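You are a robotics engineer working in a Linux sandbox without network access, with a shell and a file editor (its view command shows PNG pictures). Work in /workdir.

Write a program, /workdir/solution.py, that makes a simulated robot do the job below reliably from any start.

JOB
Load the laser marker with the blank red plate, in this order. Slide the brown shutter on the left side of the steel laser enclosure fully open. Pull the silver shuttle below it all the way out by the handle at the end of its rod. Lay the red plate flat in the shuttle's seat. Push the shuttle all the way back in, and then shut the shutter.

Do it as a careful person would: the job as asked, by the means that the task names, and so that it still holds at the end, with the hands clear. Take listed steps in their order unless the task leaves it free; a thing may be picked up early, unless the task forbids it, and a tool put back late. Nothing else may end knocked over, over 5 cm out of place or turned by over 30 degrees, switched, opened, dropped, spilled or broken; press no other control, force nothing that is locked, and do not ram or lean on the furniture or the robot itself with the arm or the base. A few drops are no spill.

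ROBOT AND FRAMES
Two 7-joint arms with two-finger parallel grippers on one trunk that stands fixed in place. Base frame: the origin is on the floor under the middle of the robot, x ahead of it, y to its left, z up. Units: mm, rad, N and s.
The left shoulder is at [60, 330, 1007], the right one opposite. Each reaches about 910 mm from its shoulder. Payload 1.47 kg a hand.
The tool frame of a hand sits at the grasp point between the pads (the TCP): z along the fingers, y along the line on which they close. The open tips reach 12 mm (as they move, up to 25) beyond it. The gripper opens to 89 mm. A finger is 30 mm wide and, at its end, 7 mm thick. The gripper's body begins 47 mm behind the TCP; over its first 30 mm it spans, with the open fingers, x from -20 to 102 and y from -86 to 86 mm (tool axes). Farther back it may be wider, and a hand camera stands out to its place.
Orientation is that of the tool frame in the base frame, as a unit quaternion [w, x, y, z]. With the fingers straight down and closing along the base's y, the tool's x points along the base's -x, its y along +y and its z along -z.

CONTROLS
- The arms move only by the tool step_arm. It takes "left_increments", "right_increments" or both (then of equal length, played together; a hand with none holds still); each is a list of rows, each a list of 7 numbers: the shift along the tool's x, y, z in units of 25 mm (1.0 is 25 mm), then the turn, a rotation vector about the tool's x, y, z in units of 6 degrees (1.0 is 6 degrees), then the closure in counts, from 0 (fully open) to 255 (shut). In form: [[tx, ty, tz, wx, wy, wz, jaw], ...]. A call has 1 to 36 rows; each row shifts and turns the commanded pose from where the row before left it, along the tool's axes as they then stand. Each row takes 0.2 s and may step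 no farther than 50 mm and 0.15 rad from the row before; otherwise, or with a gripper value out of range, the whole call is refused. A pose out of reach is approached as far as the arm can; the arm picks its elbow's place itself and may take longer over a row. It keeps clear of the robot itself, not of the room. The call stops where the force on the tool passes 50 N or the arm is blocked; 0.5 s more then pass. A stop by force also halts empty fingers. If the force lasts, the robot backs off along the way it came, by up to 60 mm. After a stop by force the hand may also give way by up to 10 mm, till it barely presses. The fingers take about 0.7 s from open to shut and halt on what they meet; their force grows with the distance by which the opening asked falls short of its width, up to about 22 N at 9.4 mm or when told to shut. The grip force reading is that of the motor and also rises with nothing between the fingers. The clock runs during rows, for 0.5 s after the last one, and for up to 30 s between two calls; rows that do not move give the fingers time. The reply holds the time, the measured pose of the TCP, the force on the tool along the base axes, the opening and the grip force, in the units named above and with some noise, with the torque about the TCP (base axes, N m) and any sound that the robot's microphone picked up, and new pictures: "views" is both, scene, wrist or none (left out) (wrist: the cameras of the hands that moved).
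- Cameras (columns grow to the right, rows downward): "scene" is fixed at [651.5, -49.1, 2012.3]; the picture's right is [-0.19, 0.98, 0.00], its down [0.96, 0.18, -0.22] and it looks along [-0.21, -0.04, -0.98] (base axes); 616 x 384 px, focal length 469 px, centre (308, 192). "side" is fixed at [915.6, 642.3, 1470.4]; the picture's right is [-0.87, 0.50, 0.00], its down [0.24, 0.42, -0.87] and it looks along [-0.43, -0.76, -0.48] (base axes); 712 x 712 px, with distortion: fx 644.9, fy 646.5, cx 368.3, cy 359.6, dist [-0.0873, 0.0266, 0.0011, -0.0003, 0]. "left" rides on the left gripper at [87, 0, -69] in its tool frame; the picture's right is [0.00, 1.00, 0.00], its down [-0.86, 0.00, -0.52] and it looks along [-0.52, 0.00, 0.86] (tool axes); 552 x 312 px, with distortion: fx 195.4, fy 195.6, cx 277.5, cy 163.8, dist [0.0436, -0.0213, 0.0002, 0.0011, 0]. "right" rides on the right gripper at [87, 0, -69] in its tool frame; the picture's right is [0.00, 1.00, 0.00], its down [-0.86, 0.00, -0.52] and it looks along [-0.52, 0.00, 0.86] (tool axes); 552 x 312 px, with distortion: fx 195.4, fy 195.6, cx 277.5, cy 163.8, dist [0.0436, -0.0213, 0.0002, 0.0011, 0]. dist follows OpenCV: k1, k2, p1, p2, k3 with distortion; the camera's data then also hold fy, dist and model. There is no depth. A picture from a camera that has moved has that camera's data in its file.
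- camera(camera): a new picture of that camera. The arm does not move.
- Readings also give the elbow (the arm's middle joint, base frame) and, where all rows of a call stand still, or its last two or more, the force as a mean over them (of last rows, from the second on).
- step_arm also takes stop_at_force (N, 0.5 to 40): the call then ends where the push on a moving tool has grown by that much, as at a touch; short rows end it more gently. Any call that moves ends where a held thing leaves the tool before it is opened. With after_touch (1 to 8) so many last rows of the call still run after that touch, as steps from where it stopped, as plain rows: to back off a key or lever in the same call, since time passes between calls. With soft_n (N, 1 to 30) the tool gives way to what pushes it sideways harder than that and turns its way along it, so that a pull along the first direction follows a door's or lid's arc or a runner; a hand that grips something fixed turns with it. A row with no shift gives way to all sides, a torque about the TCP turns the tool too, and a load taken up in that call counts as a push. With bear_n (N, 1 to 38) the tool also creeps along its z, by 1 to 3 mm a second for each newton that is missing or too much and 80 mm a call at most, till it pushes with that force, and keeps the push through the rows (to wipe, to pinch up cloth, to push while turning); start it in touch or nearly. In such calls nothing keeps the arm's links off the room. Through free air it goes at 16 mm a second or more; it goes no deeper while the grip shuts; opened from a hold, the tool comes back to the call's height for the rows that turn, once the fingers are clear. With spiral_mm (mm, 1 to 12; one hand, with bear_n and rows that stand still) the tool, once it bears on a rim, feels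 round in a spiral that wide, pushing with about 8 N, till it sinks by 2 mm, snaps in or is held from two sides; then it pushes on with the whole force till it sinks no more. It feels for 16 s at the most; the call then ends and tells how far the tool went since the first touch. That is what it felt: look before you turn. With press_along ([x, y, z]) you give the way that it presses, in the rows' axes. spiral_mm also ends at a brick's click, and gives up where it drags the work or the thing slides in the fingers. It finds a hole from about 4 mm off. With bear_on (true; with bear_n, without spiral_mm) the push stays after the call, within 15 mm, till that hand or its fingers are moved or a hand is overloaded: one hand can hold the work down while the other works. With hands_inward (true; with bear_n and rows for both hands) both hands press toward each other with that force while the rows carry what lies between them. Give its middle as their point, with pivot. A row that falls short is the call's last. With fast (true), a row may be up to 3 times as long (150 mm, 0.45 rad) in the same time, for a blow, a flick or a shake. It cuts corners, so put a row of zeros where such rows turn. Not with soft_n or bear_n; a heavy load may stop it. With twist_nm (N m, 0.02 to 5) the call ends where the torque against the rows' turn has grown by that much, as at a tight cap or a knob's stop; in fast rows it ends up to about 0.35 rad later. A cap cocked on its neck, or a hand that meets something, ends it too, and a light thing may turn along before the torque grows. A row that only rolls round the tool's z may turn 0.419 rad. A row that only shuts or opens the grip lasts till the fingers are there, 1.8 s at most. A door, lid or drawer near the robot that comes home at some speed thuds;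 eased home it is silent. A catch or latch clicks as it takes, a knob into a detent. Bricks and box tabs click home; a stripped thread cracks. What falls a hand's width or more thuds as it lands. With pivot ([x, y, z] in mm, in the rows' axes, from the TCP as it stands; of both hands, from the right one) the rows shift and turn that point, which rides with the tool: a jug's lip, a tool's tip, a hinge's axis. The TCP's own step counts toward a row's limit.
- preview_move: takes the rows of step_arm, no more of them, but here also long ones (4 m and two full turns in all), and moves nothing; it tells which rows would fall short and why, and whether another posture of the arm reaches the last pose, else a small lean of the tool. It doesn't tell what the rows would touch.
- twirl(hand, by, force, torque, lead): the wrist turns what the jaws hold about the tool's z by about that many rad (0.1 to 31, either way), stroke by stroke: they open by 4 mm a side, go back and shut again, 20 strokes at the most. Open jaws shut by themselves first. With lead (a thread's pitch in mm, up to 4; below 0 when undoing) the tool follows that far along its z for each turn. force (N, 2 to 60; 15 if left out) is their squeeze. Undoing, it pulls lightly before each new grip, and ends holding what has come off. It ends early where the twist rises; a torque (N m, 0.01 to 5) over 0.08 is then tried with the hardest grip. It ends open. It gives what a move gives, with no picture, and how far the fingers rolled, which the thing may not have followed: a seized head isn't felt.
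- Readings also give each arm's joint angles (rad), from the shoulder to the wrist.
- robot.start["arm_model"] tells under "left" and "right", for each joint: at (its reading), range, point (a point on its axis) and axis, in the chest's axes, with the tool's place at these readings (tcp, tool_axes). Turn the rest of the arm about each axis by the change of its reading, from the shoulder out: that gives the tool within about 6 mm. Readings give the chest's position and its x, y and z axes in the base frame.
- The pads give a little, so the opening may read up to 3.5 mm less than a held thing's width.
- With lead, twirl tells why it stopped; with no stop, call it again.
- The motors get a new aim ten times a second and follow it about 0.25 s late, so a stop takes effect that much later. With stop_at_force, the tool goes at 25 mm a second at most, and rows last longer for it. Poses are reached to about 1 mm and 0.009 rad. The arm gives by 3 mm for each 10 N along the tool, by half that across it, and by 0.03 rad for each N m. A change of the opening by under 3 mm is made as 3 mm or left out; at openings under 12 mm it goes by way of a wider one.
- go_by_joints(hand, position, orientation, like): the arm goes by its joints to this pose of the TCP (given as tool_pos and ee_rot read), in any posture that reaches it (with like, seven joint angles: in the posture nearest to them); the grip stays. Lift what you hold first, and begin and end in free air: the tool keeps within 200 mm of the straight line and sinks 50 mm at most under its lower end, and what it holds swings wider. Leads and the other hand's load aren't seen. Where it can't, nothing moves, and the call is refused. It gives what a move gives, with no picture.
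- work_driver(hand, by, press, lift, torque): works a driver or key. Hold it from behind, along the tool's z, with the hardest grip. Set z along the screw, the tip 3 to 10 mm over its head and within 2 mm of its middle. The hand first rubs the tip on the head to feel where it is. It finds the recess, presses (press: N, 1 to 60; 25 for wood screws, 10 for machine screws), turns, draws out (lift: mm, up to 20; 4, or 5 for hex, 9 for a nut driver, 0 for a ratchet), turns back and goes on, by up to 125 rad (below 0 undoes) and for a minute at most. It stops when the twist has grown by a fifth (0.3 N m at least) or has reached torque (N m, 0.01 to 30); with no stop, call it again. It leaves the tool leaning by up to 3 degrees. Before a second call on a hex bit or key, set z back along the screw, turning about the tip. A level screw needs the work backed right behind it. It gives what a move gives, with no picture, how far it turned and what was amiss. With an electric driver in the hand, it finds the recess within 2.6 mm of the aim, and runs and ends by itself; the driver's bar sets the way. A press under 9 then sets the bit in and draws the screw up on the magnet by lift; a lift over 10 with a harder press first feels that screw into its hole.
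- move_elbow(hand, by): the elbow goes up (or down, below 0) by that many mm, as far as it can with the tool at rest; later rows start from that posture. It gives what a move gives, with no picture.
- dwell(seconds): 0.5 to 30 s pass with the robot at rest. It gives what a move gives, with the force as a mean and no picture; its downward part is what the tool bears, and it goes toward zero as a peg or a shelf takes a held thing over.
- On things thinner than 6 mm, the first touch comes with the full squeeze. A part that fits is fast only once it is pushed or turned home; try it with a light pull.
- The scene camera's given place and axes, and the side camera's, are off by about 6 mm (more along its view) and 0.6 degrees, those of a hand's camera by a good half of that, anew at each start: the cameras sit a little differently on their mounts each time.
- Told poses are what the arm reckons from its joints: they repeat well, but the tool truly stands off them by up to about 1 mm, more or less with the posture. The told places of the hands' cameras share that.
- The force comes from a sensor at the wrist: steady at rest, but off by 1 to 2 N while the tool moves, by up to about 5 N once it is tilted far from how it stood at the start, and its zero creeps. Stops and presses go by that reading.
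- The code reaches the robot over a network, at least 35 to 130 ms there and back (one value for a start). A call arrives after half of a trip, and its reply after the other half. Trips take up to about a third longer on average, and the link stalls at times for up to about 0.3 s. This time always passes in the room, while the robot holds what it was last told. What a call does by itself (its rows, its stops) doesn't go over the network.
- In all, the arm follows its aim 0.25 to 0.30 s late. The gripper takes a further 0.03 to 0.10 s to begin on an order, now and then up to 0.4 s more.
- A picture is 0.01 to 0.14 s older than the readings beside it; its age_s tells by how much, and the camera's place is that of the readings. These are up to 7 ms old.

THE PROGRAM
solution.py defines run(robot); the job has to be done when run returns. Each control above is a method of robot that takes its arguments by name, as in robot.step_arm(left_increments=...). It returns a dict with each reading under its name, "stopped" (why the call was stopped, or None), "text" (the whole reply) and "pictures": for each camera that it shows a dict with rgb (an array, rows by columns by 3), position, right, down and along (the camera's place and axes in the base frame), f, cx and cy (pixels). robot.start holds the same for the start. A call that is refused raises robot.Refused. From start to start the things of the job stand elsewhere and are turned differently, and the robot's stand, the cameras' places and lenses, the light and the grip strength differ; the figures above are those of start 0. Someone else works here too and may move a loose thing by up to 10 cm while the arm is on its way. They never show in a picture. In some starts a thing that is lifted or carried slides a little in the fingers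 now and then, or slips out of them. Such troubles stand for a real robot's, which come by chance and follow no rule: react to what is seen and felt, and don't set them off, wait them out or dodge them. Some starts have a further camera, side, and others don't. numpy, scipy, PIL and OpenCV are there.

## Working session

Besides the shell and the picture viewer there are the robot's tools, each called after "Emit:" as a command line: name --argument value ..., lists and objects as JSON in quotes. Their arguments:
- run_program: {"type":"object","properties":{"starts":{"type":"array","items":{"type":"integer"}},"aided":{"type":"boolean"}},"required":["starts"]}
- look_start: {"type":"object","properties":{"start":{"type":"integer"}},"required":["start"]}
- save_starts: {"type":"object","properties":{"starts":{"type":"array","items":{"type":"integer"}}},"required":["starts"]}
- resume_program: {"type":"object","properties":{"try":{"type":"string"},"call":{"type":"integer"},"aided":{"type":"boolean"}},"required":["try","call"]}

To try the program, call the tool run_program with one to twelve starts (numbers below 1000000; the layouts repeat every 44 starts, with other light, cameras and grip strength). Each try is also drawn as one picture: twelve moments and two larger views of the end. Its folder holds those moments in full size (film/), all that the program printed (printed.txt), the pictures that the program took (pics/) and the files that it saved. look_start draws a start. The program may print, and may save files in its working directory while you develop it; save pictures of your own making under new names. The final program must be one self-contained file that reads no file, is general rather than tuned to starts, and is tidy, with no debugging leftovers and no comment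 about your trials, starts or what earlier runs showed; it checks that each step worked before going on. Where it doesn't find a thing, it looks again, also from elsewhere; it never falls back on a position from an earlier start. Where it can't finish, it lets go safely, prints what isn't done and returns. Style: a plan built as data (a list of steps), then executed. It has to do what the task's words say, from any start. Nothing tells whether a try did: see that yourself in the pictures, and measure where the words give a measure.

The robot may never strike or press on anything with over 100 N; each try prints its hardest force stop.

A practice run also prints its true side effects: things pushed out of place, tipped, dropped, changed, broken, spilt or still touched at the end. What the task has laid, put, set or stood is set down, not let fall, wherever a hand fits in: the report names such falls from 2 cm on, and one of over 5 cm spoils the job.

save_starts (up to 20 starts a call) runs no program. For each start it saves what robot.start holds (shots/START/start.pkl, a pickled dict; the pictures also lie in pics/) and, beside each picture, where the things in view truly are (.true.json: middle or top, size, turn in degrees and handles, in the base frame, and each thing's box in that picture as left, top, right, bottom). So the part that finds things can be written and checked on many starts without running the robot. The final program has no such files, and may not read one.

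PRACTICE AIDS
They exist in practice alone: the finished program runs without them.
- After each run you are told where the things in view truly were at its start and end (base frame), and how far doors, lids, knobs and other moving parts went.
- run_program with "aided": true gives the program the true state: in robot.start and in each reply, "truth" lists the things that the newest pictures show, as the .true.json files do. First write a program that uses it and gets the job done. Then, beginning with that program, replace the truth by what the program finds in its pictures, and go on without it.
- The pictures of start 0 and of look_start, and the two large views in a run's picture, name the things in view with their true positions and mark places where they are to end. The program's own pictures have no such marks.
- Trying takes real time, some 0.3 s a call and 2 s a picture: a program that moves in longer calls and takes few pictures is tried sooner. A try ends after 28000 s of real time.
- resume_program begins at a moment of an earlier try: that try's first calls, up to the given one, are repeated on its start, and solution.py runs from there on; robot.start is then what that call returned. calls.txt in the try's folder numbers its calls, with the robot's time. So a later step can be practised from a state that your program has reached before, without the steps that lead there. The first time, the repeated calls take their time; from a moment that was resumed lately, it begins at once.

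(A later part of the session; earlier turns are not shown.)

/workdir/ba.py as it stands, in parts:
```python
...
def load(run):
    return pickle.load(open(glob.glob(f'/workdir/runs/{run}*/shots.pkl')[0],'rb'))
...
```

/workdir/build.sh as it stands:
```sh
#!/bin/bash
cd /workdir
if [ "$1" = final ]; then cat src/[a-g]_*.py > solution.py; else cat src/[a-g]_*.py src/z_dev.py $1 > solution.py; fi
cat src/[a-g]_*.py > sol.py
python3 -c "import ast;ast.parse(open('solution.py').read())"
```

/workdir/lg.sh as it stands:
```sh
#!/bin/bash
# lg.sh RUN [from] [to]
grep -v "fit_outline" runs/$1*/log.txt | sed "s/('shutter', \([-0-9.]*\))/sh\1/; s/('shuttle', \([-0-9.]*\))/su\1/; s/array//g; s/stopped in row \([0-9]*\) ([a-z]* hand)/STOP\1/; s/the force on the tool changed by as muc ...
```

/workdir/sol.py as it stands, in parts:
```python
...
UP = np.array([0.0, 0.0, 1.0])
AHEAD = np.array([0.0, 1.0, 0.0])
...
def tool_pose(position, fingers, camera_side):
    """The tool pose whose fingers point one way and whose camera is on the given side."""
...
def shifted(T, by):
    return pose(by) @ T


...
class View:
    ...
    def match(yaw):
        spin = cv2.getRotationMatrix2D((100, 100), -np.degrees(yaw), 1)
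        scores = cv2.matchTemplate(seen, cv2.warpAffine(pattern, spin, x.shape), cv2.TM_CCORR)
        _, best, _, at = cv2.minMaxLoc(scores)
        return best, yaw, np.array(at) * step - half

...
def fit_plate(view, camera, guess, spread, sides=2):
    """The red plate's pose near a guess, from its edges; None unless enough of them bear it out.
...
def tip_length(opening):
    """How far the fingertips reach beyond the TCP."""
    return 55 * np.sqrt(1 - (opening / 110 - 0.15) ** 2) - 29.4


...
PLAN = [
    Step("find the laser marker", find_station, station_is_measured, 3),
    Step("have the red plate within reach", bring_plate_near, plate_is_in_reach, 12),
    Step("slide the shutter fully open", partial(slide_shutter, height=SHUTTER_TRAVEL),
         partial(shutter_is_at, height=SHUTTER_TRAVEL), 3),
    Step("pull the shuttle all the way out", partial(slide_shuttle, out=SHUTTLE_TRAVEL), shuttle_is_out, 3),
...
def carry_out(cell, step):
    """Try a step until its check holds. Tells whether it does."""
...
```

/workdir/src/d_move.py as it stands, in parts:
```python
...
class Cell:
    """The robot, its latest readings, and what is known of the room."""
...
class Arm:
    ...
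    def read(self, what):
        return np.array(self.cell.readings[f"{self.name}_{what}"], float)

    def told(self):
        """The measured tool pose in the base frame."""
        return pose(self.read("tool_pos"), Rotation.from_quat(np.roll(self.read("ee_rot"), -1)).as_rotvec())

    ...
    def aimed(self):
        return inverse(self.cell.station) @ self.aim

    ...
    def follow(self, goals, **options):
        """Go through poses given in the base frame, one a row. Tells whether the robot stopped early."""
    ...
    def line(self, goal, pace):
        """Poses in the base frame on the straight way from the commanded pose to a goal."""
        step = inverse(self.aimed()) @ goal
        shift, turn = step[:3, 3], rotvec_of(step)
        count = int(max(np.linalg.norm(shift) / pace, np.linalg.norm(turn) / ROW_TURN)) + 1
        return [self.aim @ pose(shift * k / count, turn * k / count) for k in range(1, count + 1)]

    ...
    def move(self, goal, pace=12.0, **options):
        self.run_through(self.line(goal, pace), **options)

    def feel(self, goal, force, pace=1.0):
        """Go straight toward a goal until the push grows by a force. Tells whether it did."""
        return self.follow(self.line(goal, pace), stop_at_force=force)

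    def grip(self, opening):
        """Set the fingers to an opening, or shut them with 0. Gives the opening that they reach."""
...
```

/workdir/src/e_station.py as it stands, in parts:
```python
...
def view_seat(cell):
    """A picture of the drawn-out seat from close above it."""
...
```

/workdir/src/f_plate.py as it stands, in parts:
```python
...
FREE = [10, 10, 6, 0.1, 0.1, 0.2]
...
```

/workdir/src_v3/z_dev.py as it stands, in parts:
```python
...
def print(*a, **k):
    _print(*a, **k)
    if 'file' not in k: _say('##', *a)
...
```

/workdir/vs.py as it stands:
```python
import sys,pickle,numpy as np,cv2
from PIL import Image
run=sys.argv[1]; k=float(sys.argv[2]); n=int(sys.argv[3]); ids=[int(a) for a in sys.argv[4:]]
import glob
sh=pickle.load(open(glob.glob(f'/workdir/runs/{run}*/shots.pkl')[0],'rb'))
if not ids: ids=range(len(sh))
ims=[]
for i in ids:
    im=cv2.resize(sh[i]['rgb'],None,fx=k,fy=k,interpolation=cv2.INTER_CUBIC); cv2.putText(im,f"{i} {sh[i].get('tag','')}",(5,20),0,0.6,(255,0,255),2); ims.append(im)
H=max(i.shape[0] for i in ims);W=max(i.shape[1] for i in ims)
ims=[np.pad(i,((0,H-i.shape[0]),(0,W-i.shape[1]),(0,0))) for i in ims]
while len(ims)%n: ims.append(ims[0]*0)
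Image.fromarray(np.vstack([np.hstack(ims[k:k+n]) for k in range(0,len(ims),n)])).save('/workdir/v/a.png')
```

```bash
cd /workdir && n=$(W=200 ./lg.sh 015_start21 | grep -n DROP | cut -d: -f1); W=200 ./lg.sh 015_start21 $n $((n+125)) | grep -v "traverse\|untwist" | cut -c1-200
```

```text
## DROP at row 21 of 26 [ 1. 27. 971.]
112.5 r grip<lay_plate<load_plate 2 [ 0.4 48.8 990.8] q [ 0.21 0.71 -0.13 0.96 0.08 1.46 -1.48] F [ 0.1 -0.3 -0.1] w 62.1 room 12/59 
114.2 r lay_plate<load_plate 2 [ 0.4 48.8 990.8] q [ 0.21 0.71 -0.13 0.96 0.08 1.46 -1.48] F [ 0.1 -0.1 0. ] w 0.0 room 8/59 
## the plate left the fingers
115.4 r grip<back_off 2 [ 0.4 48.8 990.8] q [ 0.21 0.71 -0.13 0.96 0.08 1.46 -1.48] F [-0.1 -0.2 -0.3] w 14.1 room 7/59 
117.6 r move<withdraw<back_off 5 [ -0.8 48.3 1030.9] q [ 0.19 0.76 -0.12 0.76 0.08 1.61 -1.47] F [-0.1 -0.2 -0.1] w 14.1 room 48/88 
119.2 r grip<examine<find_plate 2 [ -0.8 48.3 1031. ] q [ 0.19 0.76 -0.12 0.76 0.08 1.61 -1.47] F [ 0. -0.3 -0.3] w 88.8 room 53/88 
 pic 11 right see_plate<examine<find_plate [sh99.4, su150.0, ([0.0, 29.1, 958.0], -90.0, 0)]
 poses_from_corners [(([ 6. , 25.1, 48.9]), ([ -0.3, -3.4, -88.9])), (([ 1.1, 31.1, 51.2]), ([ 19.8, 67.4, -104.6]))] 
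 fit_plate None 
 fit_plate (([ 1.7, 27.4, 958.3]), ([ 0.5, -2.3, -90.1])) 
 pick right (-1, 0, 22) (([ 1.7, 27.4, 958.3]), ([ 0.5, -2.3, -90.1])) blue (([-67., 425., 903.]), ([ 0., 0., 90.]))
124.4 r grip<pick_plate<pick_plate 2 [ -54.6 9. 1091.9] q [ 0.27 0.15 -0.21 1.62 0.05 1.04 -2.27] F [ 0.3 -0.5 -0.1] w 66.9 room 30/62 
 pic 12 right see_plate<come_down_on<pick_plate [sh99.4, su150.0, ([0.0, 29.1, 958.0], -90.0, 0), ([-72.8, 431.0, 901.0], -90.0, 0)]
 poses_from_corners [(([ 1.3, 25.6, 49.6]), ([ -4.2, 0.8, -90.9]))] 
 fit_plate None 
 fit_plate (([ 0.9, 26.8, 958.3]), ([ -0.1, -0.8, -89.6])) 
128.1 r move<come_down_on<pick_plate 2 [ 1.2 49. 986.3] q [ 0.28 0.77 -0.31 0.89 0.22 1.52 -1.53] F [0. 0. 0.3] w 66.9 room 9/59 
 pic 13 right see_plate<come_down_on<pick_plate [sh99.4, su150.0, ([0.0, 29.1, 958.0], -90.0, 0), ([-72.8, 431.0, 901.0], -90.0, 0)]
 poses_from_corners [(([ 1.4, 26.8, 51.6]), ([ -6.2, 1. , -90.5]))] 
 fit_plate None 
 fit_plate (([ 1.3, 26. , 958.5]), ([ -0.1, -0.5, -89.7])) 
129.1 r move<come_down_on<pick_plate 1 [ 1.3 48.5 985.9] q [ 0.28 0.78 -0.31 0.89 0.22 1.52 -1.53] F [-0.1 0.1 -0.1] w 66.9 room 7/59 
132.4 r feel<pick_plate<pick_plate 17 [ 1.3 48.3 975.7] q [ 0.3 0.75 -0.31 0.96 0.21 1.47 -1.54] F [-0.1 -0.2 0.8] w 66.9 room -2/54 STOP14: 
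133.3 r move<pick_plate<pick_plate 1 [ 1.1 48.3 977.7] q [ 0.3 0.75 -0.31 0.96 0.21 1.47 -1.54] F [ 0. -0.1 -0.3] w 66.9 room 1/55 
134.7 r grip<pick_plate<pick_plate 2 [ 1.3 48.5 979.4] q [ 0.3 0.75 -0.31 0.95 0.21 1.48 -1.53] F [ 0.4 -0.1 1.6] w 50.1 room -2/56 
135.9 r move<pick_plate<pick_plate 3 [ 1.6 47.8 986.1] q [ 0.29 0.76 -0.31 0.91 0.21 1.51 -1.53] F [ 0. -0.3 -0.9] w 50.1 room 5/59 
138.7 r move<withdraw<pick_plate 11 [-36.9 87.4 996.8] q [ 0.4 0.59 -0.31 1.16 0.17 1.43 -1.46] F [ 0. -0.1 -0.4] w 0.0 room 12/96 STOP8: the held thing left the tool; the commanded 
## the plate left the fingers
140.3 r grip<examine<find_plate 2 [-36.8 87.3 996.8] q [ 0.4 0.59 -0.31 1.16 0.17 1.43 -1.46] F [ 0. -0.2 -0.3] w 88.8 room 30/95 
 pic 14 right see_plate<examine<find_plate [sh99.4, su150.0, ([-40.0, 42.0, 907.0], -89.0, 16), ([-72.8, 431.0, 901.0], -90.0, 0)]
 poses_from_corners [] 
 fit_plate (([-38.3, 38.6, 899.9]), ([ 0. , -0. , 90.5])) 
143.6 r grip<take_handle<slide_shuttle 2 [ -36.4 50.6 1019.5] q [ 0.35 0.56 -0.32 1.15 0.17 1.46 -1.51] F [ 0. -0.2 0. ] w 46.5 room 33/86 
147.7 r move<take_handle<slide_shuttle 5 [ 0.5 151.6 985.6] q [ 0.47 0.82 -0.3 0.83 0.08 1.48 -1.31] F [ 0.1 -0.4 0.1] w 46.5 room 9/155 
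149.1 r grip<take_handle<slide_shuttle 2 [ 0.6 151.9 985.3] q [ 0.46 0.84 -0.3 0.8 0.09 1.5 -1.31] F [2.7 0.51 0.3 ] w 21.9 room -4/154 
159.0 r slide_to_stop<slide_shuttle<bring_plate_near 34 [ 0.7 1.8 985.2] q [ 0.33 0.64 -0.36 1.15 0.1 1.32 -1.55] F [-0.12 8.3 0.4 ] w 21.9 room -0/45 ['heard: click']
160.6 r grip<slide_shuttle<bring_plate_near 2 [ 0.7 1.9 985.1] q [ 0.33 0.65 -0.36 1.14 0.1 1.33 -1.55] F [-0. 0.1 0. ] w 46.8 room 9/45 
162.2 r move<slide_shuttle<bring_plate_near 5 [ 0.4 46.8 1010.2] q [ 0.37 0.67 -0.35 1.02 0.08 1.42 -1.47] F [ 0. -0.2 -0.2] w 46.8 room 22/93 
 rake right (0, 0) [ 0. 90.48] [ 0.25 -30. -0. ] (([-38.2, 40.5, 903. ]), ([ 0. , 0. , 90.5]))
164.2 r grip<rake_plate<rake_plate 2 [ 0.4 46.5 1010.3] q [ 0.37 0.67 -0.35 1.02 0.09 1.42 -1.47] F [ 0.1 -0.4 0. ] w 0.0 room 18/93 
 pic 15 right see_plate<come_down_on<rake_plate [sh99.4, su-0.0, ([-40.0, 42.0, 907.0], -89.0, 16), ([-72.8, 431.0, 901.0], -90.0, 0)]
 poses_from_corners [(([ 2.2, -73.6, -111.5]), ([ 8.2, 45.7, -80.4]))] 
 fit_plate (([-35.9, 38.6, 903.4]), ([ 0. , 0. , 90.2])) 
168.2 r move<come_down_on<rake_plate 3 [-36.8 118.1 932.8] q [ 0.43 0.62 -0.27 1.3 0.16 1.24 -1.42] F [ 0. -0.1 -0.1] w 0.0 room 7/99 
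 pic 16 right see_plate<come_down_on<rake_plate [sh99.4, su-0.0, ([-40.0, 42.0, 907.0], -89.0, 16), ([-72.8, 431.0, 901.0], -90.0, 0)]
## the plate is not where it was
169.5 r grip<back_off 2 [-35.9 118.4 932.7] q [ 0.43 0.62 -0.27 1.3 0.16 1.24 -1.42] F [-0.1 -0.1 -0.1] w 14.1 room 6/99 
171.8 r move<withdraw<back_off 6 [-36.1 117.8 973. ] q [ 0.42 0.61 -0.26 1.2 0.15 1.35 -1.41] F [ 0. -0.2 -0.4] w 14.1 room 22/109 
173.4 r grip<examine<find_plate 2 [-36. 117.9 973.3] q [ 0.42 0.61 -0.26 1.2 0.15 1.35 -1.41] F [-0.1 -0.2 -0.3] w 88.8 room 30/110 
 pic 17 right see_plate<examine<find_plate [sh99.4, su-0.0, ([-40.0, 42.0, 907.0], -89.0, 16)]
 poses_from_corners [(([-41.1, 36.8, -17.6]), ([ 4.2, 18.9, -87.7])), (([-39.8, 40.7, -16.5]), ([ 24.7, -20.8, -86.9]))] 
 fit_plate (([-39.6, 40. , 898.9]), ([-0. , -0. , 90.2])) 
 rake right (0, 0) [ 0. 90.25] [ 0.13 -30. -0. ] (([-39.6, 42.5, 903. ]), ([ 0. , 0. , 90.2]))
177.8 r grip<rake_plate<rake_plate 2 [ -36.1 22.9 1102.5] q [ 0.21 0.67 -0.26 0.71 0.17 1.78 -1.53] F [-0.3 -0.3 -0.2] w 0.0 room 55/75 
 pic 18 right see_plate<come_down_on<rake_plate [sh99.4, su-0.0, ([-40.0, 42.0, 907.0], -89.0, 16), ([-72.8, 431.0, 901.0], -90.0, 0)]
 poses_from_corners [(([ -4.4, -52.4, -90.4]), ([ -5. , -47.4, 99.8]))] 
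 fit_plate (([-36.2, 39. , 903.6]), ([ 0. , 0. , 90.6])) 
182.2 r move<come_down_on<rake_plate 3 [-36.1 118.7 932.6] q [ 0.44 0.62 -0.27 1.29 0.17 1.25 -1.41] F [-0.2 -0.3 -0.3] w 0.0 room 7/99 
 pic 19 right see_plate<come_down_on<rake_plate [sh99.4, su-0.0, ([-40.0, 42.0, 907.0], -89.0, 16), ([-72.8, 431.0, 901.0], -90.0, 0)]
## the plate is not where it was
183.6 r grip<back_off 2 [-36.3 118.8 932.7] q [ 0.44 0.62 -0.27 1.29 0.16 1.25 -1.41] F [-0.2 -0.1 -0.2] w 14.1 room 7/99 
185.8 r move<withdraw<back_off 6 [-36.5 118.6 973. ] q [ 0.42 0.61 -0.27 1.19 0.15 1.36 -1.41] F [ 0. -0.2 -0.5] w 14.1 room 23/109 
187.5 r grip<examine<find_plate 2 [-36.5 118.6 973.1] q [ 0.42 0.61 -0.27 1.19 0.15 1.36 -1.41] F [-0.1 -0. -0.3] w 88.8 room 28/109 
 pic 20 right see_plate<examine<find_plate [sh99.4, su-0.0, ([-40.0, 42.0, 907.0], -89.0, 16)]
 poses_from_corners [(([-40. , 38.1, -15.1]), ([ 8.1, 20.4, -88.7])), (([-38.6, 40.6, -14.7]), ([ 21.2, -21.6, -88.4]))] 
 fit_plate (([-39.4, 40.3, 899.2]), ([-0. , -0. , 90.3])) 
 rake right (0, 0) [ 0. 90.27] [ 0.14 -30. -0. ] (([-39.3, 42.6, 903. ]), ([ 0. , 0. , 90.3]))
191.9 r grip<rake_plate<rake_plate 2 [ -35.9 23.3 1102.6] q [ 0.22 0.67 -0.27 0.71 0.17 1.77 -1.53] F [-0.1 -0.5 -0.4] w 0.0 room 55/75 
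 pic 21 right see_plate<come_down_on<rake_plate [sh99.4, su-0.0, ([-40.0, 42.0, 907.0], -89.0, 16), ([-72.8, 431.0, 901.0], -90.0, 0)]
 poses_from_corners [(([ -5.1, -46.2, -86.6]), ([ -1.3, -50.6, 100.9]))] 
 fit_plate (([-35.8, 38.9, 903.7]), ([ 0. , 0. , 90.4])) 
196.1 r move<come_down_on<rake_plate 3 [-36.9 117.5 932.7] q [ 0.44 0.62 -0.28 1.3 0.17 1.24 -1.42] F [-0.2 -0.4 -0.1] w 0.0 room 7/97 
 pic 22 right see_plate<come_down_on<rake_plate [sh99.4, su-0.0, ([-40.0, 42.0, 907.0], -89.0, 16), ([-72.8, 431.0, 901.0], -90.0, 0)]
## the plate is not where it was
197.5 r grip<back_off 2 [-36.9 117.6 932.8] q [ 0.44 0.61 -0.28 1.31 0.17 1.24 -1.42] F [-0.2 -0.2 -0.3] w 14.1 room 7/98 
199.7 r move<withdraw<back_off 6 [-36.3 117.6 973.5] q [ 0.43 0.6 -0.27 1.21 0.16 1.35 -1.41] F [-0.1 -0.1 -0.1] w 14.1 room 22/108 
201.4 r grip<examine<find_plate 2 [-36.2 117.7 973.5] q [ 0.43 0.6 -0.27 1.2 0.16 1.35 -1.41] F [-0.3 -0.1 -0.2] w 88.8 room 28/108 
 pic 23 right see_plate<examine<find_plate [sh99.4, su-0.0, ([-40.0, 42.0, 907.0], -89.0, 16), ([-72.8, 431.0, 901.0], -90.0, 0)]
 poses_from_corners [(([-39.6, 40.2, -7.4]), ([ 6.8, 20.5, -88.2])), (([-38.1, 43. , -6.1]), ([ 16.5, -14.6, -88.7]))] 
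 fit_plate (([-38.4, 41. , 904.8]), ([-0. , -0. , 90.3])) 
 rake right (0, 0) [ 0. 90.31] [ 0.16 -30. -0. ] (([-38.6, 40.4, 903. ]), ([ 0. , 0. , 90.3]))
206.3 r grip<rake_plate<rake_plate 2 [ -85. 21.8 1012.9] q [ 0.52 0.08 -0.43 1.94 0.07 0.8 -0.75] F [ 0. -0.2 0.1] w 0.0 room 25/46 
 pic 24 right see_plate<come_down_on<rake_plate [sh99.4, su-0.0, ([-40.0, 42.0, 907.0], -89.0, 16), ([-72.8, 431.0, 901.0], -90.0, 0)]
 poses_from_corners [(([ -0.4, -65.2, -102.3]), ([ -6.4, -49. , 100.1]))] 
 fit_plate (([-36.1, 38.7, 903.3]), ([ 0. , 0. , 90.3])) 
212.3 r move<come_down_on<rake_plate 3 [-36.3 117.8 932.7] q [ 0.44 0.62 -0.28 1.3 0.17 1.24 -1.42] F [ 0. -0.3 0.1] w 0.0 room 7/98 
 pic 25 right see_plate<come_down_on<rake_plate [sh99.4, su-0.0, ([-40.0, 42.0, 907.0], -89.0, 16), ([-72.8, 431.0, 901.0], -90.0, 0)]
## the plate is not where it was
213.7 r grip<back_off 2 [-36.4 117.8 932.7] q [ 0.44 0.62 -0.28 1.3 0.17 1.24 -1.42] F [ 0. -0.5 0. ] w 14.1 room 6/97 
216.0 r move<withdraw<back_off 6 [-36.6 117.1 973. ] q [ 0.43 0.6 -0.28 1.21 0.16 1.35 -1.41] F [-0.1 -0.1 -0.2] w 14.1 room 22/108 
217.8 r grip<examine<find_plate 2 [-36.6 117.1 972.9] q [ 0.43 0.6 -0.28 1.21 0.16 1.35 -1.41] F [ 0. -0.1 -0.1] w 88.8 room 27/108 
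 pic 26 right see_plate<examine<find_plate [sh99.4, su-0.0, ([-40.0, 42.0, 907.0], -89.0, 16)]
 poses_from_corners [(([-39.6, 38.1, -16.6]), ([ 7.3, 22.6, -87.1])), (([-38.1, 40.5, -16.8]), ([ 20.5, -24.3, -86.7]))] 
 fit_plate (([-39.4, 40.2, 899.7]), ([-0. , -0. , 90.2])) 
 rake right (0, 0) [ 0. 90.21] [ 0.11 -30. -0. ] (([-39.4, 42.2, 903. ]), ([ 0. , 0. , 90.2]))
222.3 r grip<rake_plate<rake_plate 2 [ -35.8 22.7 1103.1] q [ 0.21 0.68 -0.28 0.7 0.18 1.78 -1.53] F [-0.3 -0.2 -0.1] w 0.0 room 54/74 
 pic 27 right see_plate<come_down_on<rake_plate [sh99.4, su-0.0, ([-40.0, 42.0, 907.0], -89.0, 16), ([-72.8, 431.0, 901.0], -90.0, 0)]
 poses_from_corners [(([ -3.8, -52.7, -92. ]), ([ -3.7, -47.5, 100.2]))] 
 fit_plate (([-36.2, 39.2, 903.6]), ([ 0. , 0. , 90.4])) 
226.7 r move<come_down_on<rake_plate 3 [-35.9 118.7 933.4] q [ 0.44 0.62 -0.28 1.29 0.16 1.25 -1.41] F [-0.2 0.1 0.1] w 0.0 room 7/100 
 pic 28 right see_plate<come_down_on<rake_plate [sh99.4, su-0.0, ([-40.0, 42.0, 907.0], -89.0, 16), ([-72.8, 431.0, 901.0], -90.0, 0)]
## the plate is not where it was
228.1 r grip<back_off 2 [-36.1 118.6 933.1] q [ 0.44 0.62 -0.28 1.29 0.16 1.25 -1.41] F [-0.4 -0. -0.2] w 14.1 room 8/100 
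230.3 r move<withdraw<back_off 6 [-36.7 118.4 973.4] q [ 0.43 0.61 -0.27 1.2 0.15 1.36 -1.4 ] F [-0.2 -0.3 0. ] w 14.1 room 23/111 
232.0 r grip<examine<find_plate 2 [-36.8 118.4 973.2] q [ 0.43 0.61 -0.27 1.2 0.15 1.36 -1.4 ] F [-0.3 -0.2 -0.3] w 88.8 room 29/111 
 pic 29 right see_plate<examine<find_plate [sh99.4, su-0.0, ([-40.0, 42.0, 907.0], -89.0, 16)]
 poses_from_corners [(([-41.1, 36.5, -20.5]), ([ 7.6, 17.5, -88.8])), (([-39.8, 39. , -20.2]), ([ 20.9, -19.6, -88.3]))] 
 fit_plate (([-39.5, 40.1, 898.8]), ([-0. , -0. , 90.2])) 
 rake right (0, 0) [ 0. 90.23] [ 0.12 -30. -0. ] (([-39.4, 42.6, 903. ]), ([ 0. , 0. , 90.2]))
```

```bash
cd /workdir && python3 vs.py 015_start21 1.6 2 14 15 17 23
```

```text
(no output)
```

View /workdir/v/a.png

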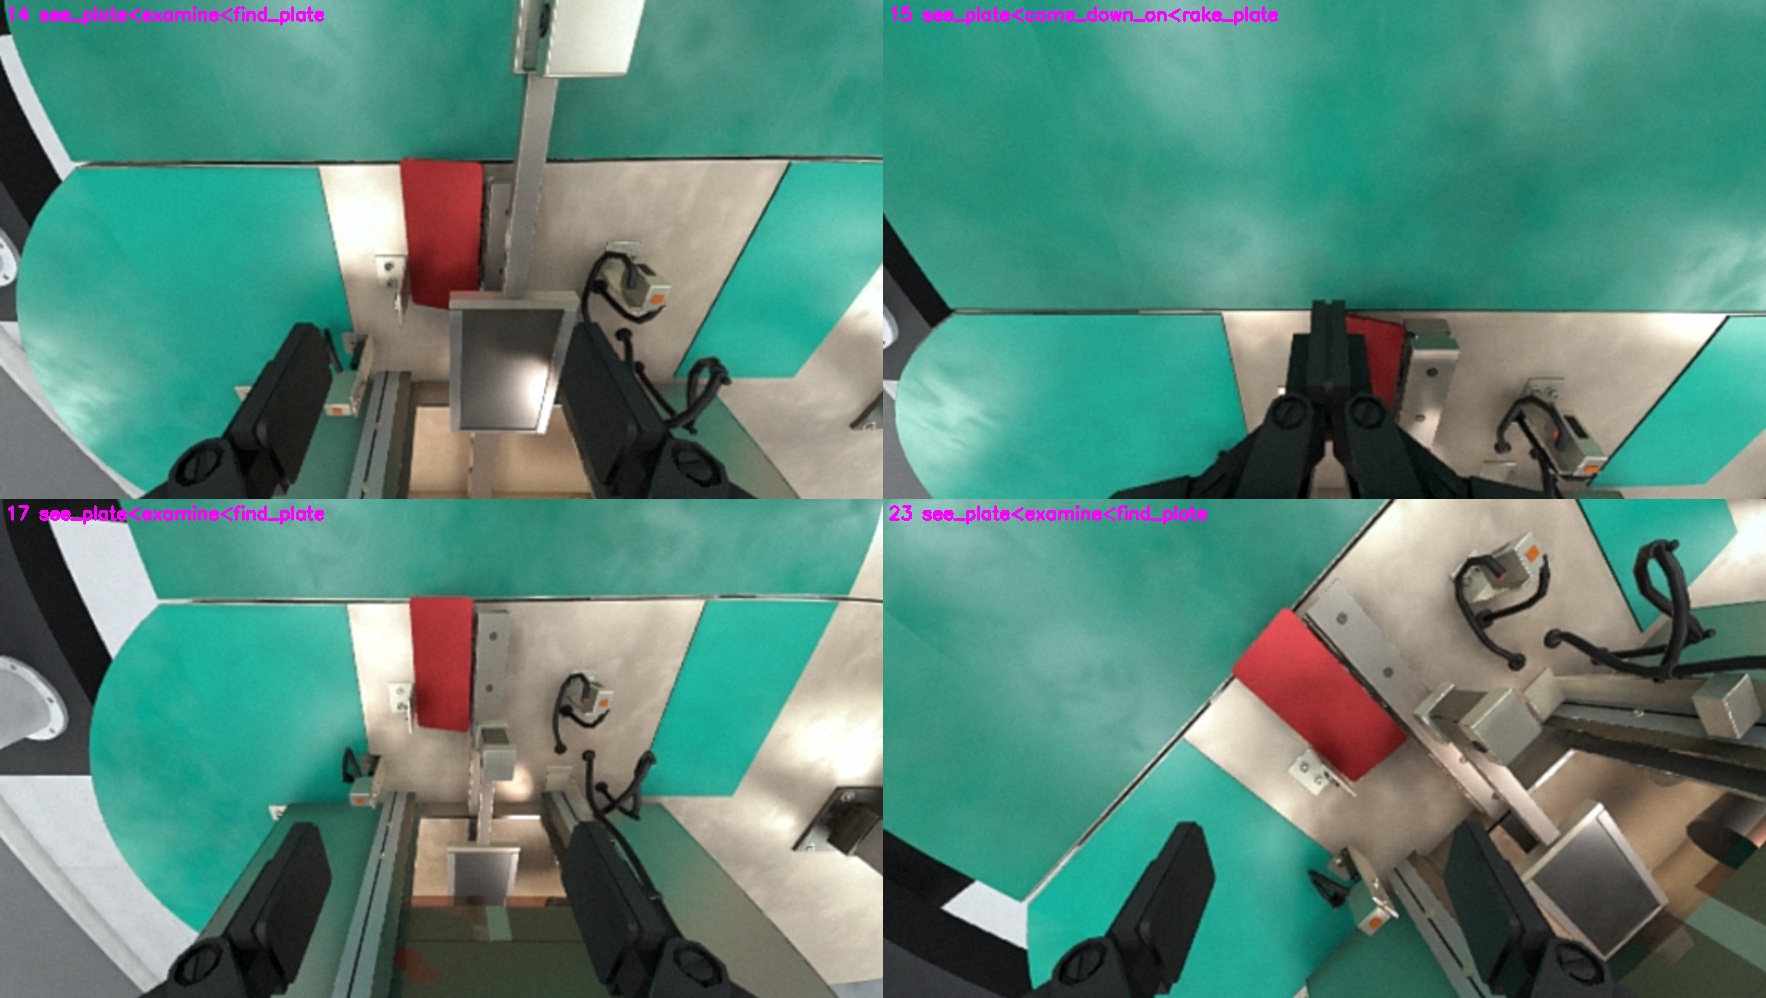

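```bash
cd /workdir && for f in runs/01[1-5]_*/log.txt; do python3 - "$f" <<'E'
import sys,re
L=open(sys.argv[1]).read().split('\n')
for i,l in enumerate(L):
    if 'held thing left' in l:
        m=re.match(r'(\S+) (\w) (\S+) (\d+) (\[[^\]]*\])',l)
        nxt=next((x for x in L[i:] if x.startswith('  pic')),'')
        t=re.findall(r'\((\[[^\]]*\], [-0-9.]+, \d+)\)',nxt)
        print(sys.argv[1][5:-8],m.group(3)[:45],m.group(5),'->',t[:1])
E
done; for s in 2 7 10; do n=$(W=200 ./lg.sh 015_start${s}/ 2>/dev/null| grep -n DROP | cut -d: -f1); echo "== $s"; sed -n '/DROP/,/push the shuttle/p' runs/015_start$s/log.txt | grep "##\|pick \|rake \|  pic.*examine" | sed "s/array//g; s/  */ /g" | cut -c1-170; done
```

```text
011_start16 move<withdraw<pick_plate [ 95.5 233.5 968.9] -> ['[123.5, 257.8, 901.0], -142.0, 0']
011_start3 travel<lay_plate<load_plate [-96.3 208.2 985.9] -> ['[-97.0, 202.6, 901.0], 59.0, 0']
011_start4 travel<lay_plate<load_plate [  61.3  143.6 1028.3] -> ['[71.0, 147.6, 901.0], -87.0, 0']
011_start4 travel<lay_plate<load_plate [  31.4   41.8 1023.5] -> ['[105.6, 43.8, 919.0], -48.0, 53']
014_start16 move<withdraw<pick_plate [128.  259.1 964.4] -> ['[139.3, 225.4, 901.0], -76.0, 0']
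014_start6 traverse<travel<put_plate_aside [-102.8  252.1  973.1] -> ['[-71.4, 235.9, 901.0], -87.0, 0']
015_start10 move<withdraw<pick_plate [-67.8 237.9 960.6] -> ['[-48.8, 243.5, 901.0], 11.0, 0']
015_start12 traverse<travel<lay_plate [-87.9 321.6 959.7] -> ['[-92.8, 327.1, 901.0], -110.0, 0']
015_start12 traverse<travel<lay_plate [-116.6  224.   966.1] -> ['[-106.4, 283.0, 901.0], -110.0, 0']
015_start12 traverse<travel<lay_plate [-109.5  160.6  956. ] -> ['[-111.6, 167.0, 901.0], -94.0, 0']
015_start15 move<withdraw<pick_plate [-31.4 330.  958.2] -> ['[-9.2, 319.2, 901.0], -40.0, 0']
015_start15 traverse<travel<lay_plate [-39.4 324.4 961.3] -> ['[-25.2, 313.2, 901.0], -42.0, 0']
015_start19 traverse<travel<lay_plate [-102.5  228.7  958.4] -> ['[-99.2, 222.6, 901.0], -65.0, 0']
015_start21 move<withdraw<pick_plate [-36.9  87.4 996.8] -> ['[-40.0, 42.0, 907.0], -89.0, 16']
== 2
## DROP at row 10 of 26 [-58. 85. 973.]
## the plate left the fingers
 pic 11 right see_plate<examine<find_plate [('shutter', 99.4), ('shuttle', 150.0), ([-47.9, 89.4, 903.0], 74.0, 4), ([0.5, 399.3, 901.0], -90.0, 0)]
 pick left (1, 0, -32) (([-48., 88., 903.]), ([ 0. , 0. , -106.1])) blue (([ 11., 407., 903.]), ([ 0., 0., 90.]))
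 pick right (-1, 0, 22) (([-98.8, 208.2, 903. ]), ([ 0., 0., -90.])) blue (([ 11., 407., 903.]), ([ 0., 0., 90.]))
## push the shuttle all the way in
== 7
## DROP at row 17 of 26 [ 2. 65. 971.]
## the plate left the fingers
 pic 18 right see_plate<examine<find_plate [('shutter', 99.4), ('shuttle', 150.0), ([0.7, 65.8, 957.0], 91.0, 2), ([-49.2, 430.6, 901.0], -90.0, 0)]
 pick right (-1, 0, 22) (([ 1.2, 65.7, 955. ]), ([ 4.1, -2.2, -89.4])) blue (([-49., 431., 903.]), ([ 0., 0., 90.]))
## the plate is not where it was
 pic 21 left see_plate<examine<find_plate [('shutter', 99.4), ('shuttle', 150.0), ([0.7, 65.8, 957.0], 91.0, 2), ([-49.2, 430.6, 901.0], -90.0, 0)]
 pick right (-1, 0, 22) (([ 0. , 65.6, 964.1]), ([ 1.7, -2.5, -88.6])) blue (([-49., 431., 903.]), ([ 0., 0., 90.]))
## the plate is not where it was
 pic 23 right see_plate<examine<find_plate [('shutter', 99.4), ('shuttle', 150.0), ([0.7, 65.8, 957.0], 91.0, 2)]
 pic 24 right see_plate<examine<find_plate [('shutter', 99.4), ('shuttle', 150.0), ([0.7, 65.8, 957.0], 91.0, 2), ([-49.2, 430.6, 901.0], -90.0, 0)]
 pick right (-1, 0, 22) (([ 0.1, 65.1, 957.7]), ([ 0.2, 1.6, -89.5])) blue (([-49., 431., 903.]), ([ 0., 0., 90.]))
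## push the shuttle all the way in
== 10
## DROP at row 15 of 26 [-12. 70. 970.]
## the plate left the fingers
 pic 15 right see_plate<examine<find_plate [('shutter', 99.4), ('shuttle', 150.0), ([-14.4, 72.6, 957.0], -90.0, 2)]
 pick right (-1, 0, 22) (([-12.9, 71.9, 956.8]), ([ 2.8, -1.6, -90.4])) blue (([ -3., 537., 903.]), ([ 0., 0., 90.]))
## push the shuttle all the way in
```

```bash
cd /workdir && cat xlib.py; echo ----; cat x1.py | head -50; echo ----; grep -n "" runs/015_start20/calls.txt | sed -n 58,80p | cut -c1-160; python3 vs.py 015_start20 1.6 2 14 15
```

```text
import numpy as np, pickle
from scipy.spatial.transform import Rotation as Rot
np.set_printoptions(precision=2,suppress=True,linewidth=200)
def unit(v):
    v=np.asarray(v,float); return v/np.linalg.norm(v)
def frame(z,x):
    z=unit(z); x=np.asarray(x,float); x=unit(x-z*(x@z)); return np.stack([x,np.cross(z,x),z],1)
def rv(v): return Rot.from_rotvec(v).as_matrix()
class X:
    def __init__(s,robot):
        s.r=robot; s.last=robot.start; s.jaw={'left':0,'right':0}; s.n=0; s.cmd={}; s.plates=False; s.shots=[]
        for h in s.jaw:
            if s.last[h+'_width']<85: s.jaw[h]=int(np.clip(255*(1-s.last[h+'_width']/89),0,255))
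    def station(s,st): s.o=np.array([st[0],st[1],0.]); s.RS=rv([0,0,st[2]])
    def P(s,*p): return s.o+s.RS@np.array(p,float)
    def pose(s,h): return np.array(s.last[h+'_tool_pos']),Rot.from_quat(s.last[h+'_ee_rot'],scalar_first=True).as_matrix()
    def show(s,h,tag=''):
        p,R=s.pose(h); l=s.last
        print(tag,'t',l['t'],h,'S',s.RS.T@(p-s.o),*(('q',np.array(l[h+'_joint angles'])) if getattr(s,'qq',0) else ()),'F',l[h+'_force'],'w',l[h+'_width'],l[h+'_grasp_force'],'stop',(l['stopped'] or '')[:70], [t for t in l['text'].split('\n') if not t.startswith(('left','right','t:','chest','stopped'))])
    def rows(s,h,p1,R1,jaw,step,turn=0.12):
        p,R=s.cmd.get(h) or s.pose(h); w=Rot.from_matrix(R.T@R1).as_rotvec()
        n=max(1,int(np.ceil(max(np.linalg.norm(p1-p)/step,np.linalg.norm(w)/turn))))
        out=[]
        for k in range(n):
            d=(R@rv(w*k/n)).T@(p1-p)/n
            out.append([*map(float,d/25),*map(float,np.degrees(w/n)/6),int(jaw)])
        return out
    def go(s,h,p1=None,R1=None,jaw=None,step=35,hold=0,tag='',**k):
        p,R=s.cmd.get(h) or s.pose(h)
        p1=p if p1 is None else p1; R1=R if R1 is None else R1
        if jaw is not None: s.jaw[h]=jaw
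        rows=s.rows(h,p1,R1,s.jaw[h],step)+[[0,0,0,0,0,0,int(s.jaw[h])]]*hold
        for i in range(0,len(rows),36):
            s.last=s.r.step_arm(**{h+'_increments':rows[i:i+36]},**k)
            if s.last['stopped']: break
        p,R=s.pose(h); s.cmd[h]=(p,R) if s.last['stopped'] or 'bear_n' in k else (p1,R1)
        s.show(h,tag+' err %s %.3f'%(p-p1,Rot.from_matrix(R.T@R1).magnitude()))
        return s.last
    def goS(s,h,p,z=None,x=None,**k):
        return s.go(h,s.P(*p),None if z is None else s.RS@frame(z,x),**k)
    def shot(s,c,tag=''):
        r=s.r.camera(camera=c); p=dict(r['pictures'][c]); p['tag']=tag; p['cam']=c; p['st']=(s.o,s.RS)
        p['read']={k:v for k,v in s.last.items() if k!='pictures'}
        s.shots.append(p); pickle.dump(s.shots,open('shots.pkl','wb'))
        if 'truth' in r: print('truth',[(t['name'][-7:],t.get('now')) if 'now' in t else t for t in r['truth'] if 'driver' not in t['name'] and ('plate' not in t['name'] or s.plates)])
        return p
def true_station(robot):
    su=[t for t in robot.start['truth'] if t['name']=='marking shuttle'][0]
    a=su['axis']; h=np.array(su['handles'][0])-np.array(a)*su['now']
    return [h[0],h[1],np.arctan2(a[1],a[0])-np.pi/2]
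----

def _run(robot):
    cell = Cell(robot)
    find_station(cell)
    arm = cell.worker
    def swing(dq):
        q0 = arm.read('joint angles')
        q = q0.copy(); q[2] += dq; q[0] -= dq
        q = arm.linkage.solve(arm.told()[None], q[None])[0][0]
        t0 = cell.readings['t']
        r = robot.go_by_joints(hand=arm.name, position=arm.read('tool_pos').tolist(), orientation=arm.read('ee_rot').tolist(), like=q.tolist()); cell.readings.update(r)
        _say('ELBOW', dq, r['t'] - t0, q0, q, arm.read('joint angles'), arm.tool()[:3,3], (inverse(arm.aim) @ arm.told())[:3,3], [t for t in r['text'].split('\n') if not t.startswith(('left_', 'right_', 't:', 'chest'))])
        arm.aim = arm.told()
    arm.move(shifted(arm.aimed(), [0, 80, 60]))
    swing(0.2); swing(-0.6); swing(0.9); swing(-0.5)
    find_plate(cell)
    for opening, force, way in ((0, 4, (-40, 0, 0)), (30, 4, (0, -40, 0)), (0, 8, (0, 40, 0)), (30, 2, (-20, -20, 0))):
        arm.grip(opening)
        def wp(plate):
            T = pinch_pose(plate, (1 if plate[1, 0] > 0 else -1, 0, 0))
            return shifted(T, UP * (3 + tip_length(opening) - tip_length(50)))
        goal = come_down_on(cell, arm, wp)
        arm.feel(shifted(goal, -UP * 6), 2)
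        start = arm.aimed()
        arm.follow(arm.line(shifted(start, way), 4), bear_n=force, press_along=(-start[2, :3]).tolist())
        arm.aim = arm.told()
        arm.move(shifted(arm.aimed(), 45 * UP))
        arm.grip(66)
        see_plate(cell, arm)
----
58:58 123.0 s step_arm
59:59 124.3 s step_arm
60:60 126.5 s step_arm
61:61 128.3 s step_arm
62:62 130.9 s step_arm
63:63 133.6 s step_arm
64:64 135.1 s go_by_joints
65:65 136.2 s step_arm
66:66 140.9 s step_arm
67:67 142.4 s go_by_joints
68:68 145.7 s step_arm
69:69 146.9 s go_by_joints
70:70 147.0 s camera
71:71 148.7 s step_arm
72:72 151.8 s step_arm
73:73 153.2 s go_by_joints
74:74 157.9 s step_arm
75:75 159.6 s go_by_joints
76:76 160.6 s step_arm
77:77 164.0 s step_arm
78:78 165.4 s go_by_joints
79:79 167.9 s step_arm
80:80 168.0 s camera
```

View /workdir/v/a.png

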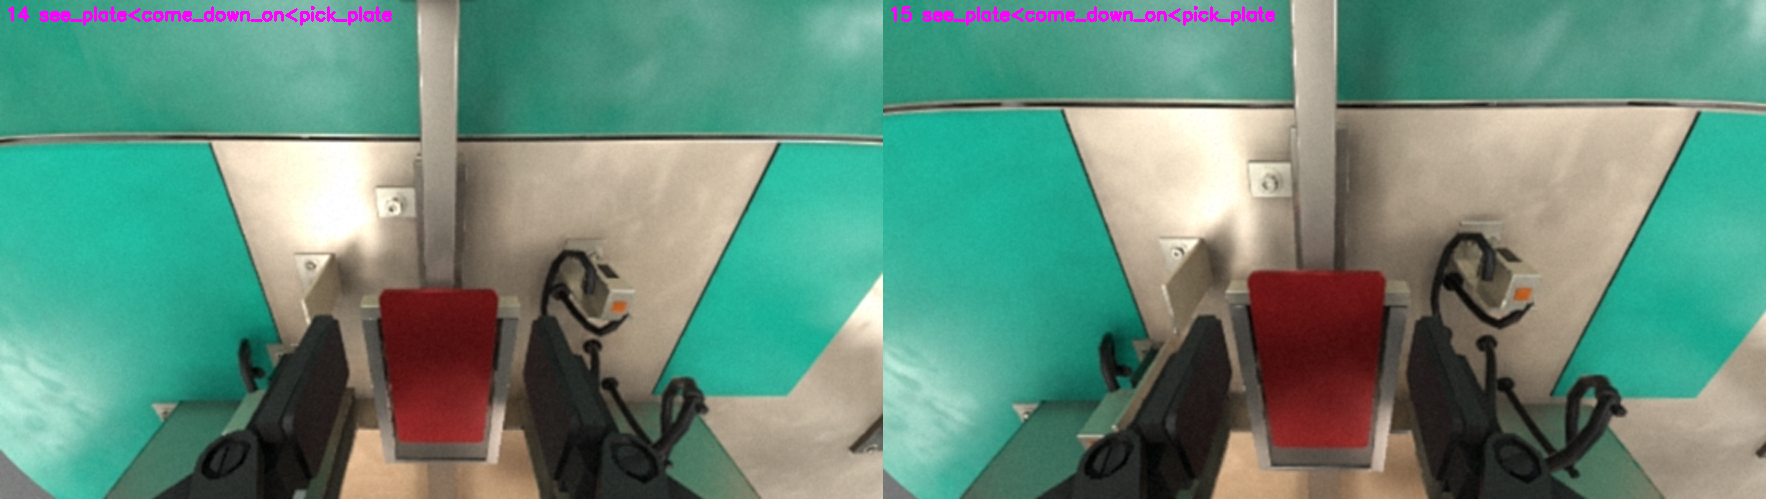

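```bash
cd /workdir && cat > mkres.py <<'E'
"""mkres.py RUN CALL body.py -> xres.py : restores the Cell as of that call and runs body's experiment(cell)."""
import sys,pickle,glob,base64,re,numpy as np
run,call,body=sys.argv[1],int(sys.argv[2]),sys.argv[3]
d=glob.glob(f'/workdir/runs/{run}')[0]
t=float([l for l in open(d+'/calls.txt') if l.split()[0]==str(call)][0].split()[1])
sh=[s for s in pickle.load(open(d+'/shots.pkl','rb'))]
past=[s for s in sh if s['t']<=t+0.01]
last=past[-1]
nxt=next((s for s in sh if s['t']>t),last)
n=int(re.search(r'start(\d+)',d).group(1))%44
st=pickle.load(open(f'/workdir/shots/{n}/start.pkl','rb'))
mount={s['cam']:s['mount'] for s in past if s['mount'] is not None}
state=dict(station=last['station'],seat=nxt['seat'],shutter=last['shutter'],shuttle=last['shuttle'],mount=mount,held=last['held'],cam=last['cam'],arm_model=st['arm_model'],fixed=[k for k in ('scene','side') if any(s['cam']==k for s in sh)] or ['scene'])
open('/workdir/xres.py','w').write('''

import base64 as _b64
_state = _pk.loads(_b64.b64decode(%r))
def _restore(robot):
    robot.start.setdefault('arm_model', _state['arm_model'])
    robot.start.setdefault('pictures', {})
    cell = Cell(robot)
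    cell.fixed_cameras = lambda: _state['fixed']
    cell.station, cell.seat, cell.shutter, cell.shuttle = (_state[k] for k in ('station', 'seat', 'shutter', 'shuttle'))
    cell.worker = cell.arms[1]; cell.measured = True
    for a in cell.arms:
        a.mount = _state['mount'].get(a.name, np.eye(4))
        w = float(a.read('width')); a.opening = w if w > 3 else 0
        if a.name == _state['cam'] and _state['held'] is not None and abs(w - 50) < 2: a.held, a.opening = _state['held'], 0
    return cell
def _finish(cell, first, last=99):
    for step in PLAN[first:last]:
        print(step.name)
        if not carry_out(cell, step):
            print('NOT DONE'); return
    print('FINISHED')
def _run(robot):
    experiment(_restore(robot))
''' % base64.b64encode(pickle.dumps(state)) + open(body).read())
E
cat > y1.py <<'E'
def experiment(cell):
    arm = cell.worker
    def look():
        view, camera = view_seat(cell)
        p = fit_plate(view, camera, cell.plate, FREE, 3)
        if p is not None: cell.plate = p
    cell.plate = shifted(cell.seat, [0, 17, 2])
    look()
    for opening, force, way in ((30, 4, (0, 10, 0)), (30, 8, (0, -8, 0)), (0, 4, (0, -8, 0))):
        arm.grip(opening)
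        goal = tool_pose((0, -5, 959 + tip_length(opening)), -UP, AHEAD)
        arm.move(shifted(goal, UP * 6), pace=6)
        arm.feel(shifted(goal, -UP * 6), 2)
        start = arm.aimed()
        arm.follow(arm.line(shifted(start, way), 2), bear_n=force, press_along=(-start[2, :3]).tolist())
        arm.aim = arm.told()
        arm.move(shifted(arm.aimed(), 12 * UP))
        look()
E
python3 mkres.py 015_start20 60 y1.py && ./build.sh xres.py
```

```text
Traceback (most recent call last):
  File "/workdir/mkres.py", line 7, in <module>
    past=[s for s in sh if s['t']<=t+0.01]
                           ^^^^^^^^^^^^^^
TypeError: '<=' not supported between instances of 'NoneType' and 'float'
```

Emit:
resume_program --try "015_start20" --call 60 --aided true

```text
start 20: the program crashed; ended at 127 s after 0 calls; force stops 0; side effects: none; picture: runs/016_start20/film.png
truly, at the start (base frame, mm): laser shutter middle [664.0, -381.0, 999.0], slid to -0.0 (shut 0.0, open 100.0); marking shuttle middle [661.0, -434.0, 948.0], slid to 0.0 (shut 0.0, open 150.0); blank plate middle [578.0, 29.0, 901.0], turned 12.0 degrees
truly, at the end (base frame, mm): laser shutter middle [664.0, -381.0, 1098.0], slid to 99.4 (shut 0.0, open 100.0); marking shuttle middle [661.0, -284.0, 948.0], slid to 150.0 (shut 0.0, open 150.0); blank plate middle [661.0, -302.0, 957.0], turned 90.0 degrees; shuttle seat top [661.0, -320.0, 954.0], turned -90.0 degrees; electric screwdriver middle [925.0, -69.0, 1102.0], turned -90.0 degrees
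truly, parts that move: laser shutter slides from 0 (shut) to 100 (open) mm: -0 at the start, -0 to 100 on the way, 99.4 at the end; marking shuttle slides from 0 (shut) to 150 (open) mm: 0 at the start, 0 to 150 on the way, 150 at the end
find the laser marker
Traceback (most recent call last):
  File "solution.py", line 1512, in run
    try: _run(robot)
         ~~~~^^^^^^^
  File "solution.py", line 1447, in run
    if not carry_out(cell, step):
           ~~~~~~~~~^^^^^^^^^^^^
  File "solution.py", line 1437, in carry_out
    if attempt(cell, act_and_check):
       ~~~~~~~^^^^^^^^^^^^^^^^^^^^^
  File "solution.py", line 1424, in attempt
    return action(cell)
  File "solution.py", line 1433, in act_and_check
    step.action(cell)
    ~~~~~~~~~~~^^^^^^
  File "solution.py", line 862, in find_station
    spot_station(cell)
    ~~~~~~~~~~~~^^^^^^
  File "solution.py", line 823, in spot_station
    station, score = rough_station(cell.views)
                     ~~~~~~~~~~~~~^^^^^^^^^^^^
  File "solution.py", line 190, in rough_station
    seen = np.nan_to_num(1.3 * np.fmax.reduce(layers) - 0.3).astype(np.float32)
                               ~~~~~~~~~~~~~~^^^^^^^^
ValueError: zero-size array to reduction operation fmax which has no identity
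```

```bash
cd /workdir && python3 - <<'E'
s=open('mkres.py').read()
a=s.index("t=float("); b=s.index("n=int(re")
s=s[:a]+'''k=sum(1 for l in open(d+'/calls.txt') if l.split()[0].isdigit() and int(l.split()[0])<=call and l.split()[-1]=='camera')
sh=pickle.load(open(d+'/shots.pkl','rb'))
past=sh[:k]; last=past[-1]; nxt=sh[min(k,len(sh)-1)]
'''+s[b:]
open('mkres.py','w').write(s)
E
python3 mkres.py 015_start20 60 y1.py && ./build.sh xres.py && echo ok
```

```text
ok
```

Emit:
resume_program --try "015_start20" --call 60 --aided true

```text
start 20: the program ran to its end; ended at 162 s after 27 calls; force stops 0; side effects: none; picture: runs/017_start20/film.png
truly, at the start (base frame, mm): laser shutter middle [664.0, -381.0, 999.0], slid to -0.0 (shut 0.0, open 100.0); marking shuttle middle [661.0, -434.0, 948.0], slid to 0.0 (shut 0.0, open 150.0); blank plate middle [578.0, 29.0, 901.0], turned 12.0 degrees
truly, at the end (base frame, mm): laser shutter middle [664.0, -381.0, 1098.0], slid to 99.4 (shut 0.0, open 100.0); marking shuttle middle [661.0, -284.0, 948.0], slid to 149.8 (shut 0.0, open 150.0); blank plate middle [662.0, -306.0, 957.0], turned 90.0 degrees; shuttle seat top [661.0, -320.0, 954.0], turned -90.0 degrees; electric screwdriver middle [925.0, -69.0, 1102.0], turned -90.0 degrees
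truly, parts that move: laser shutter slides from 0 (shut) to 100 (open) mm: -0 at the start, -0 to 99.4 on the way, 99.4 at the end; marking shuttle slides from 0 (shut) to 150 (open) mm: 0 at the start, 0 to 150 on the way, 149.8 at the end
```

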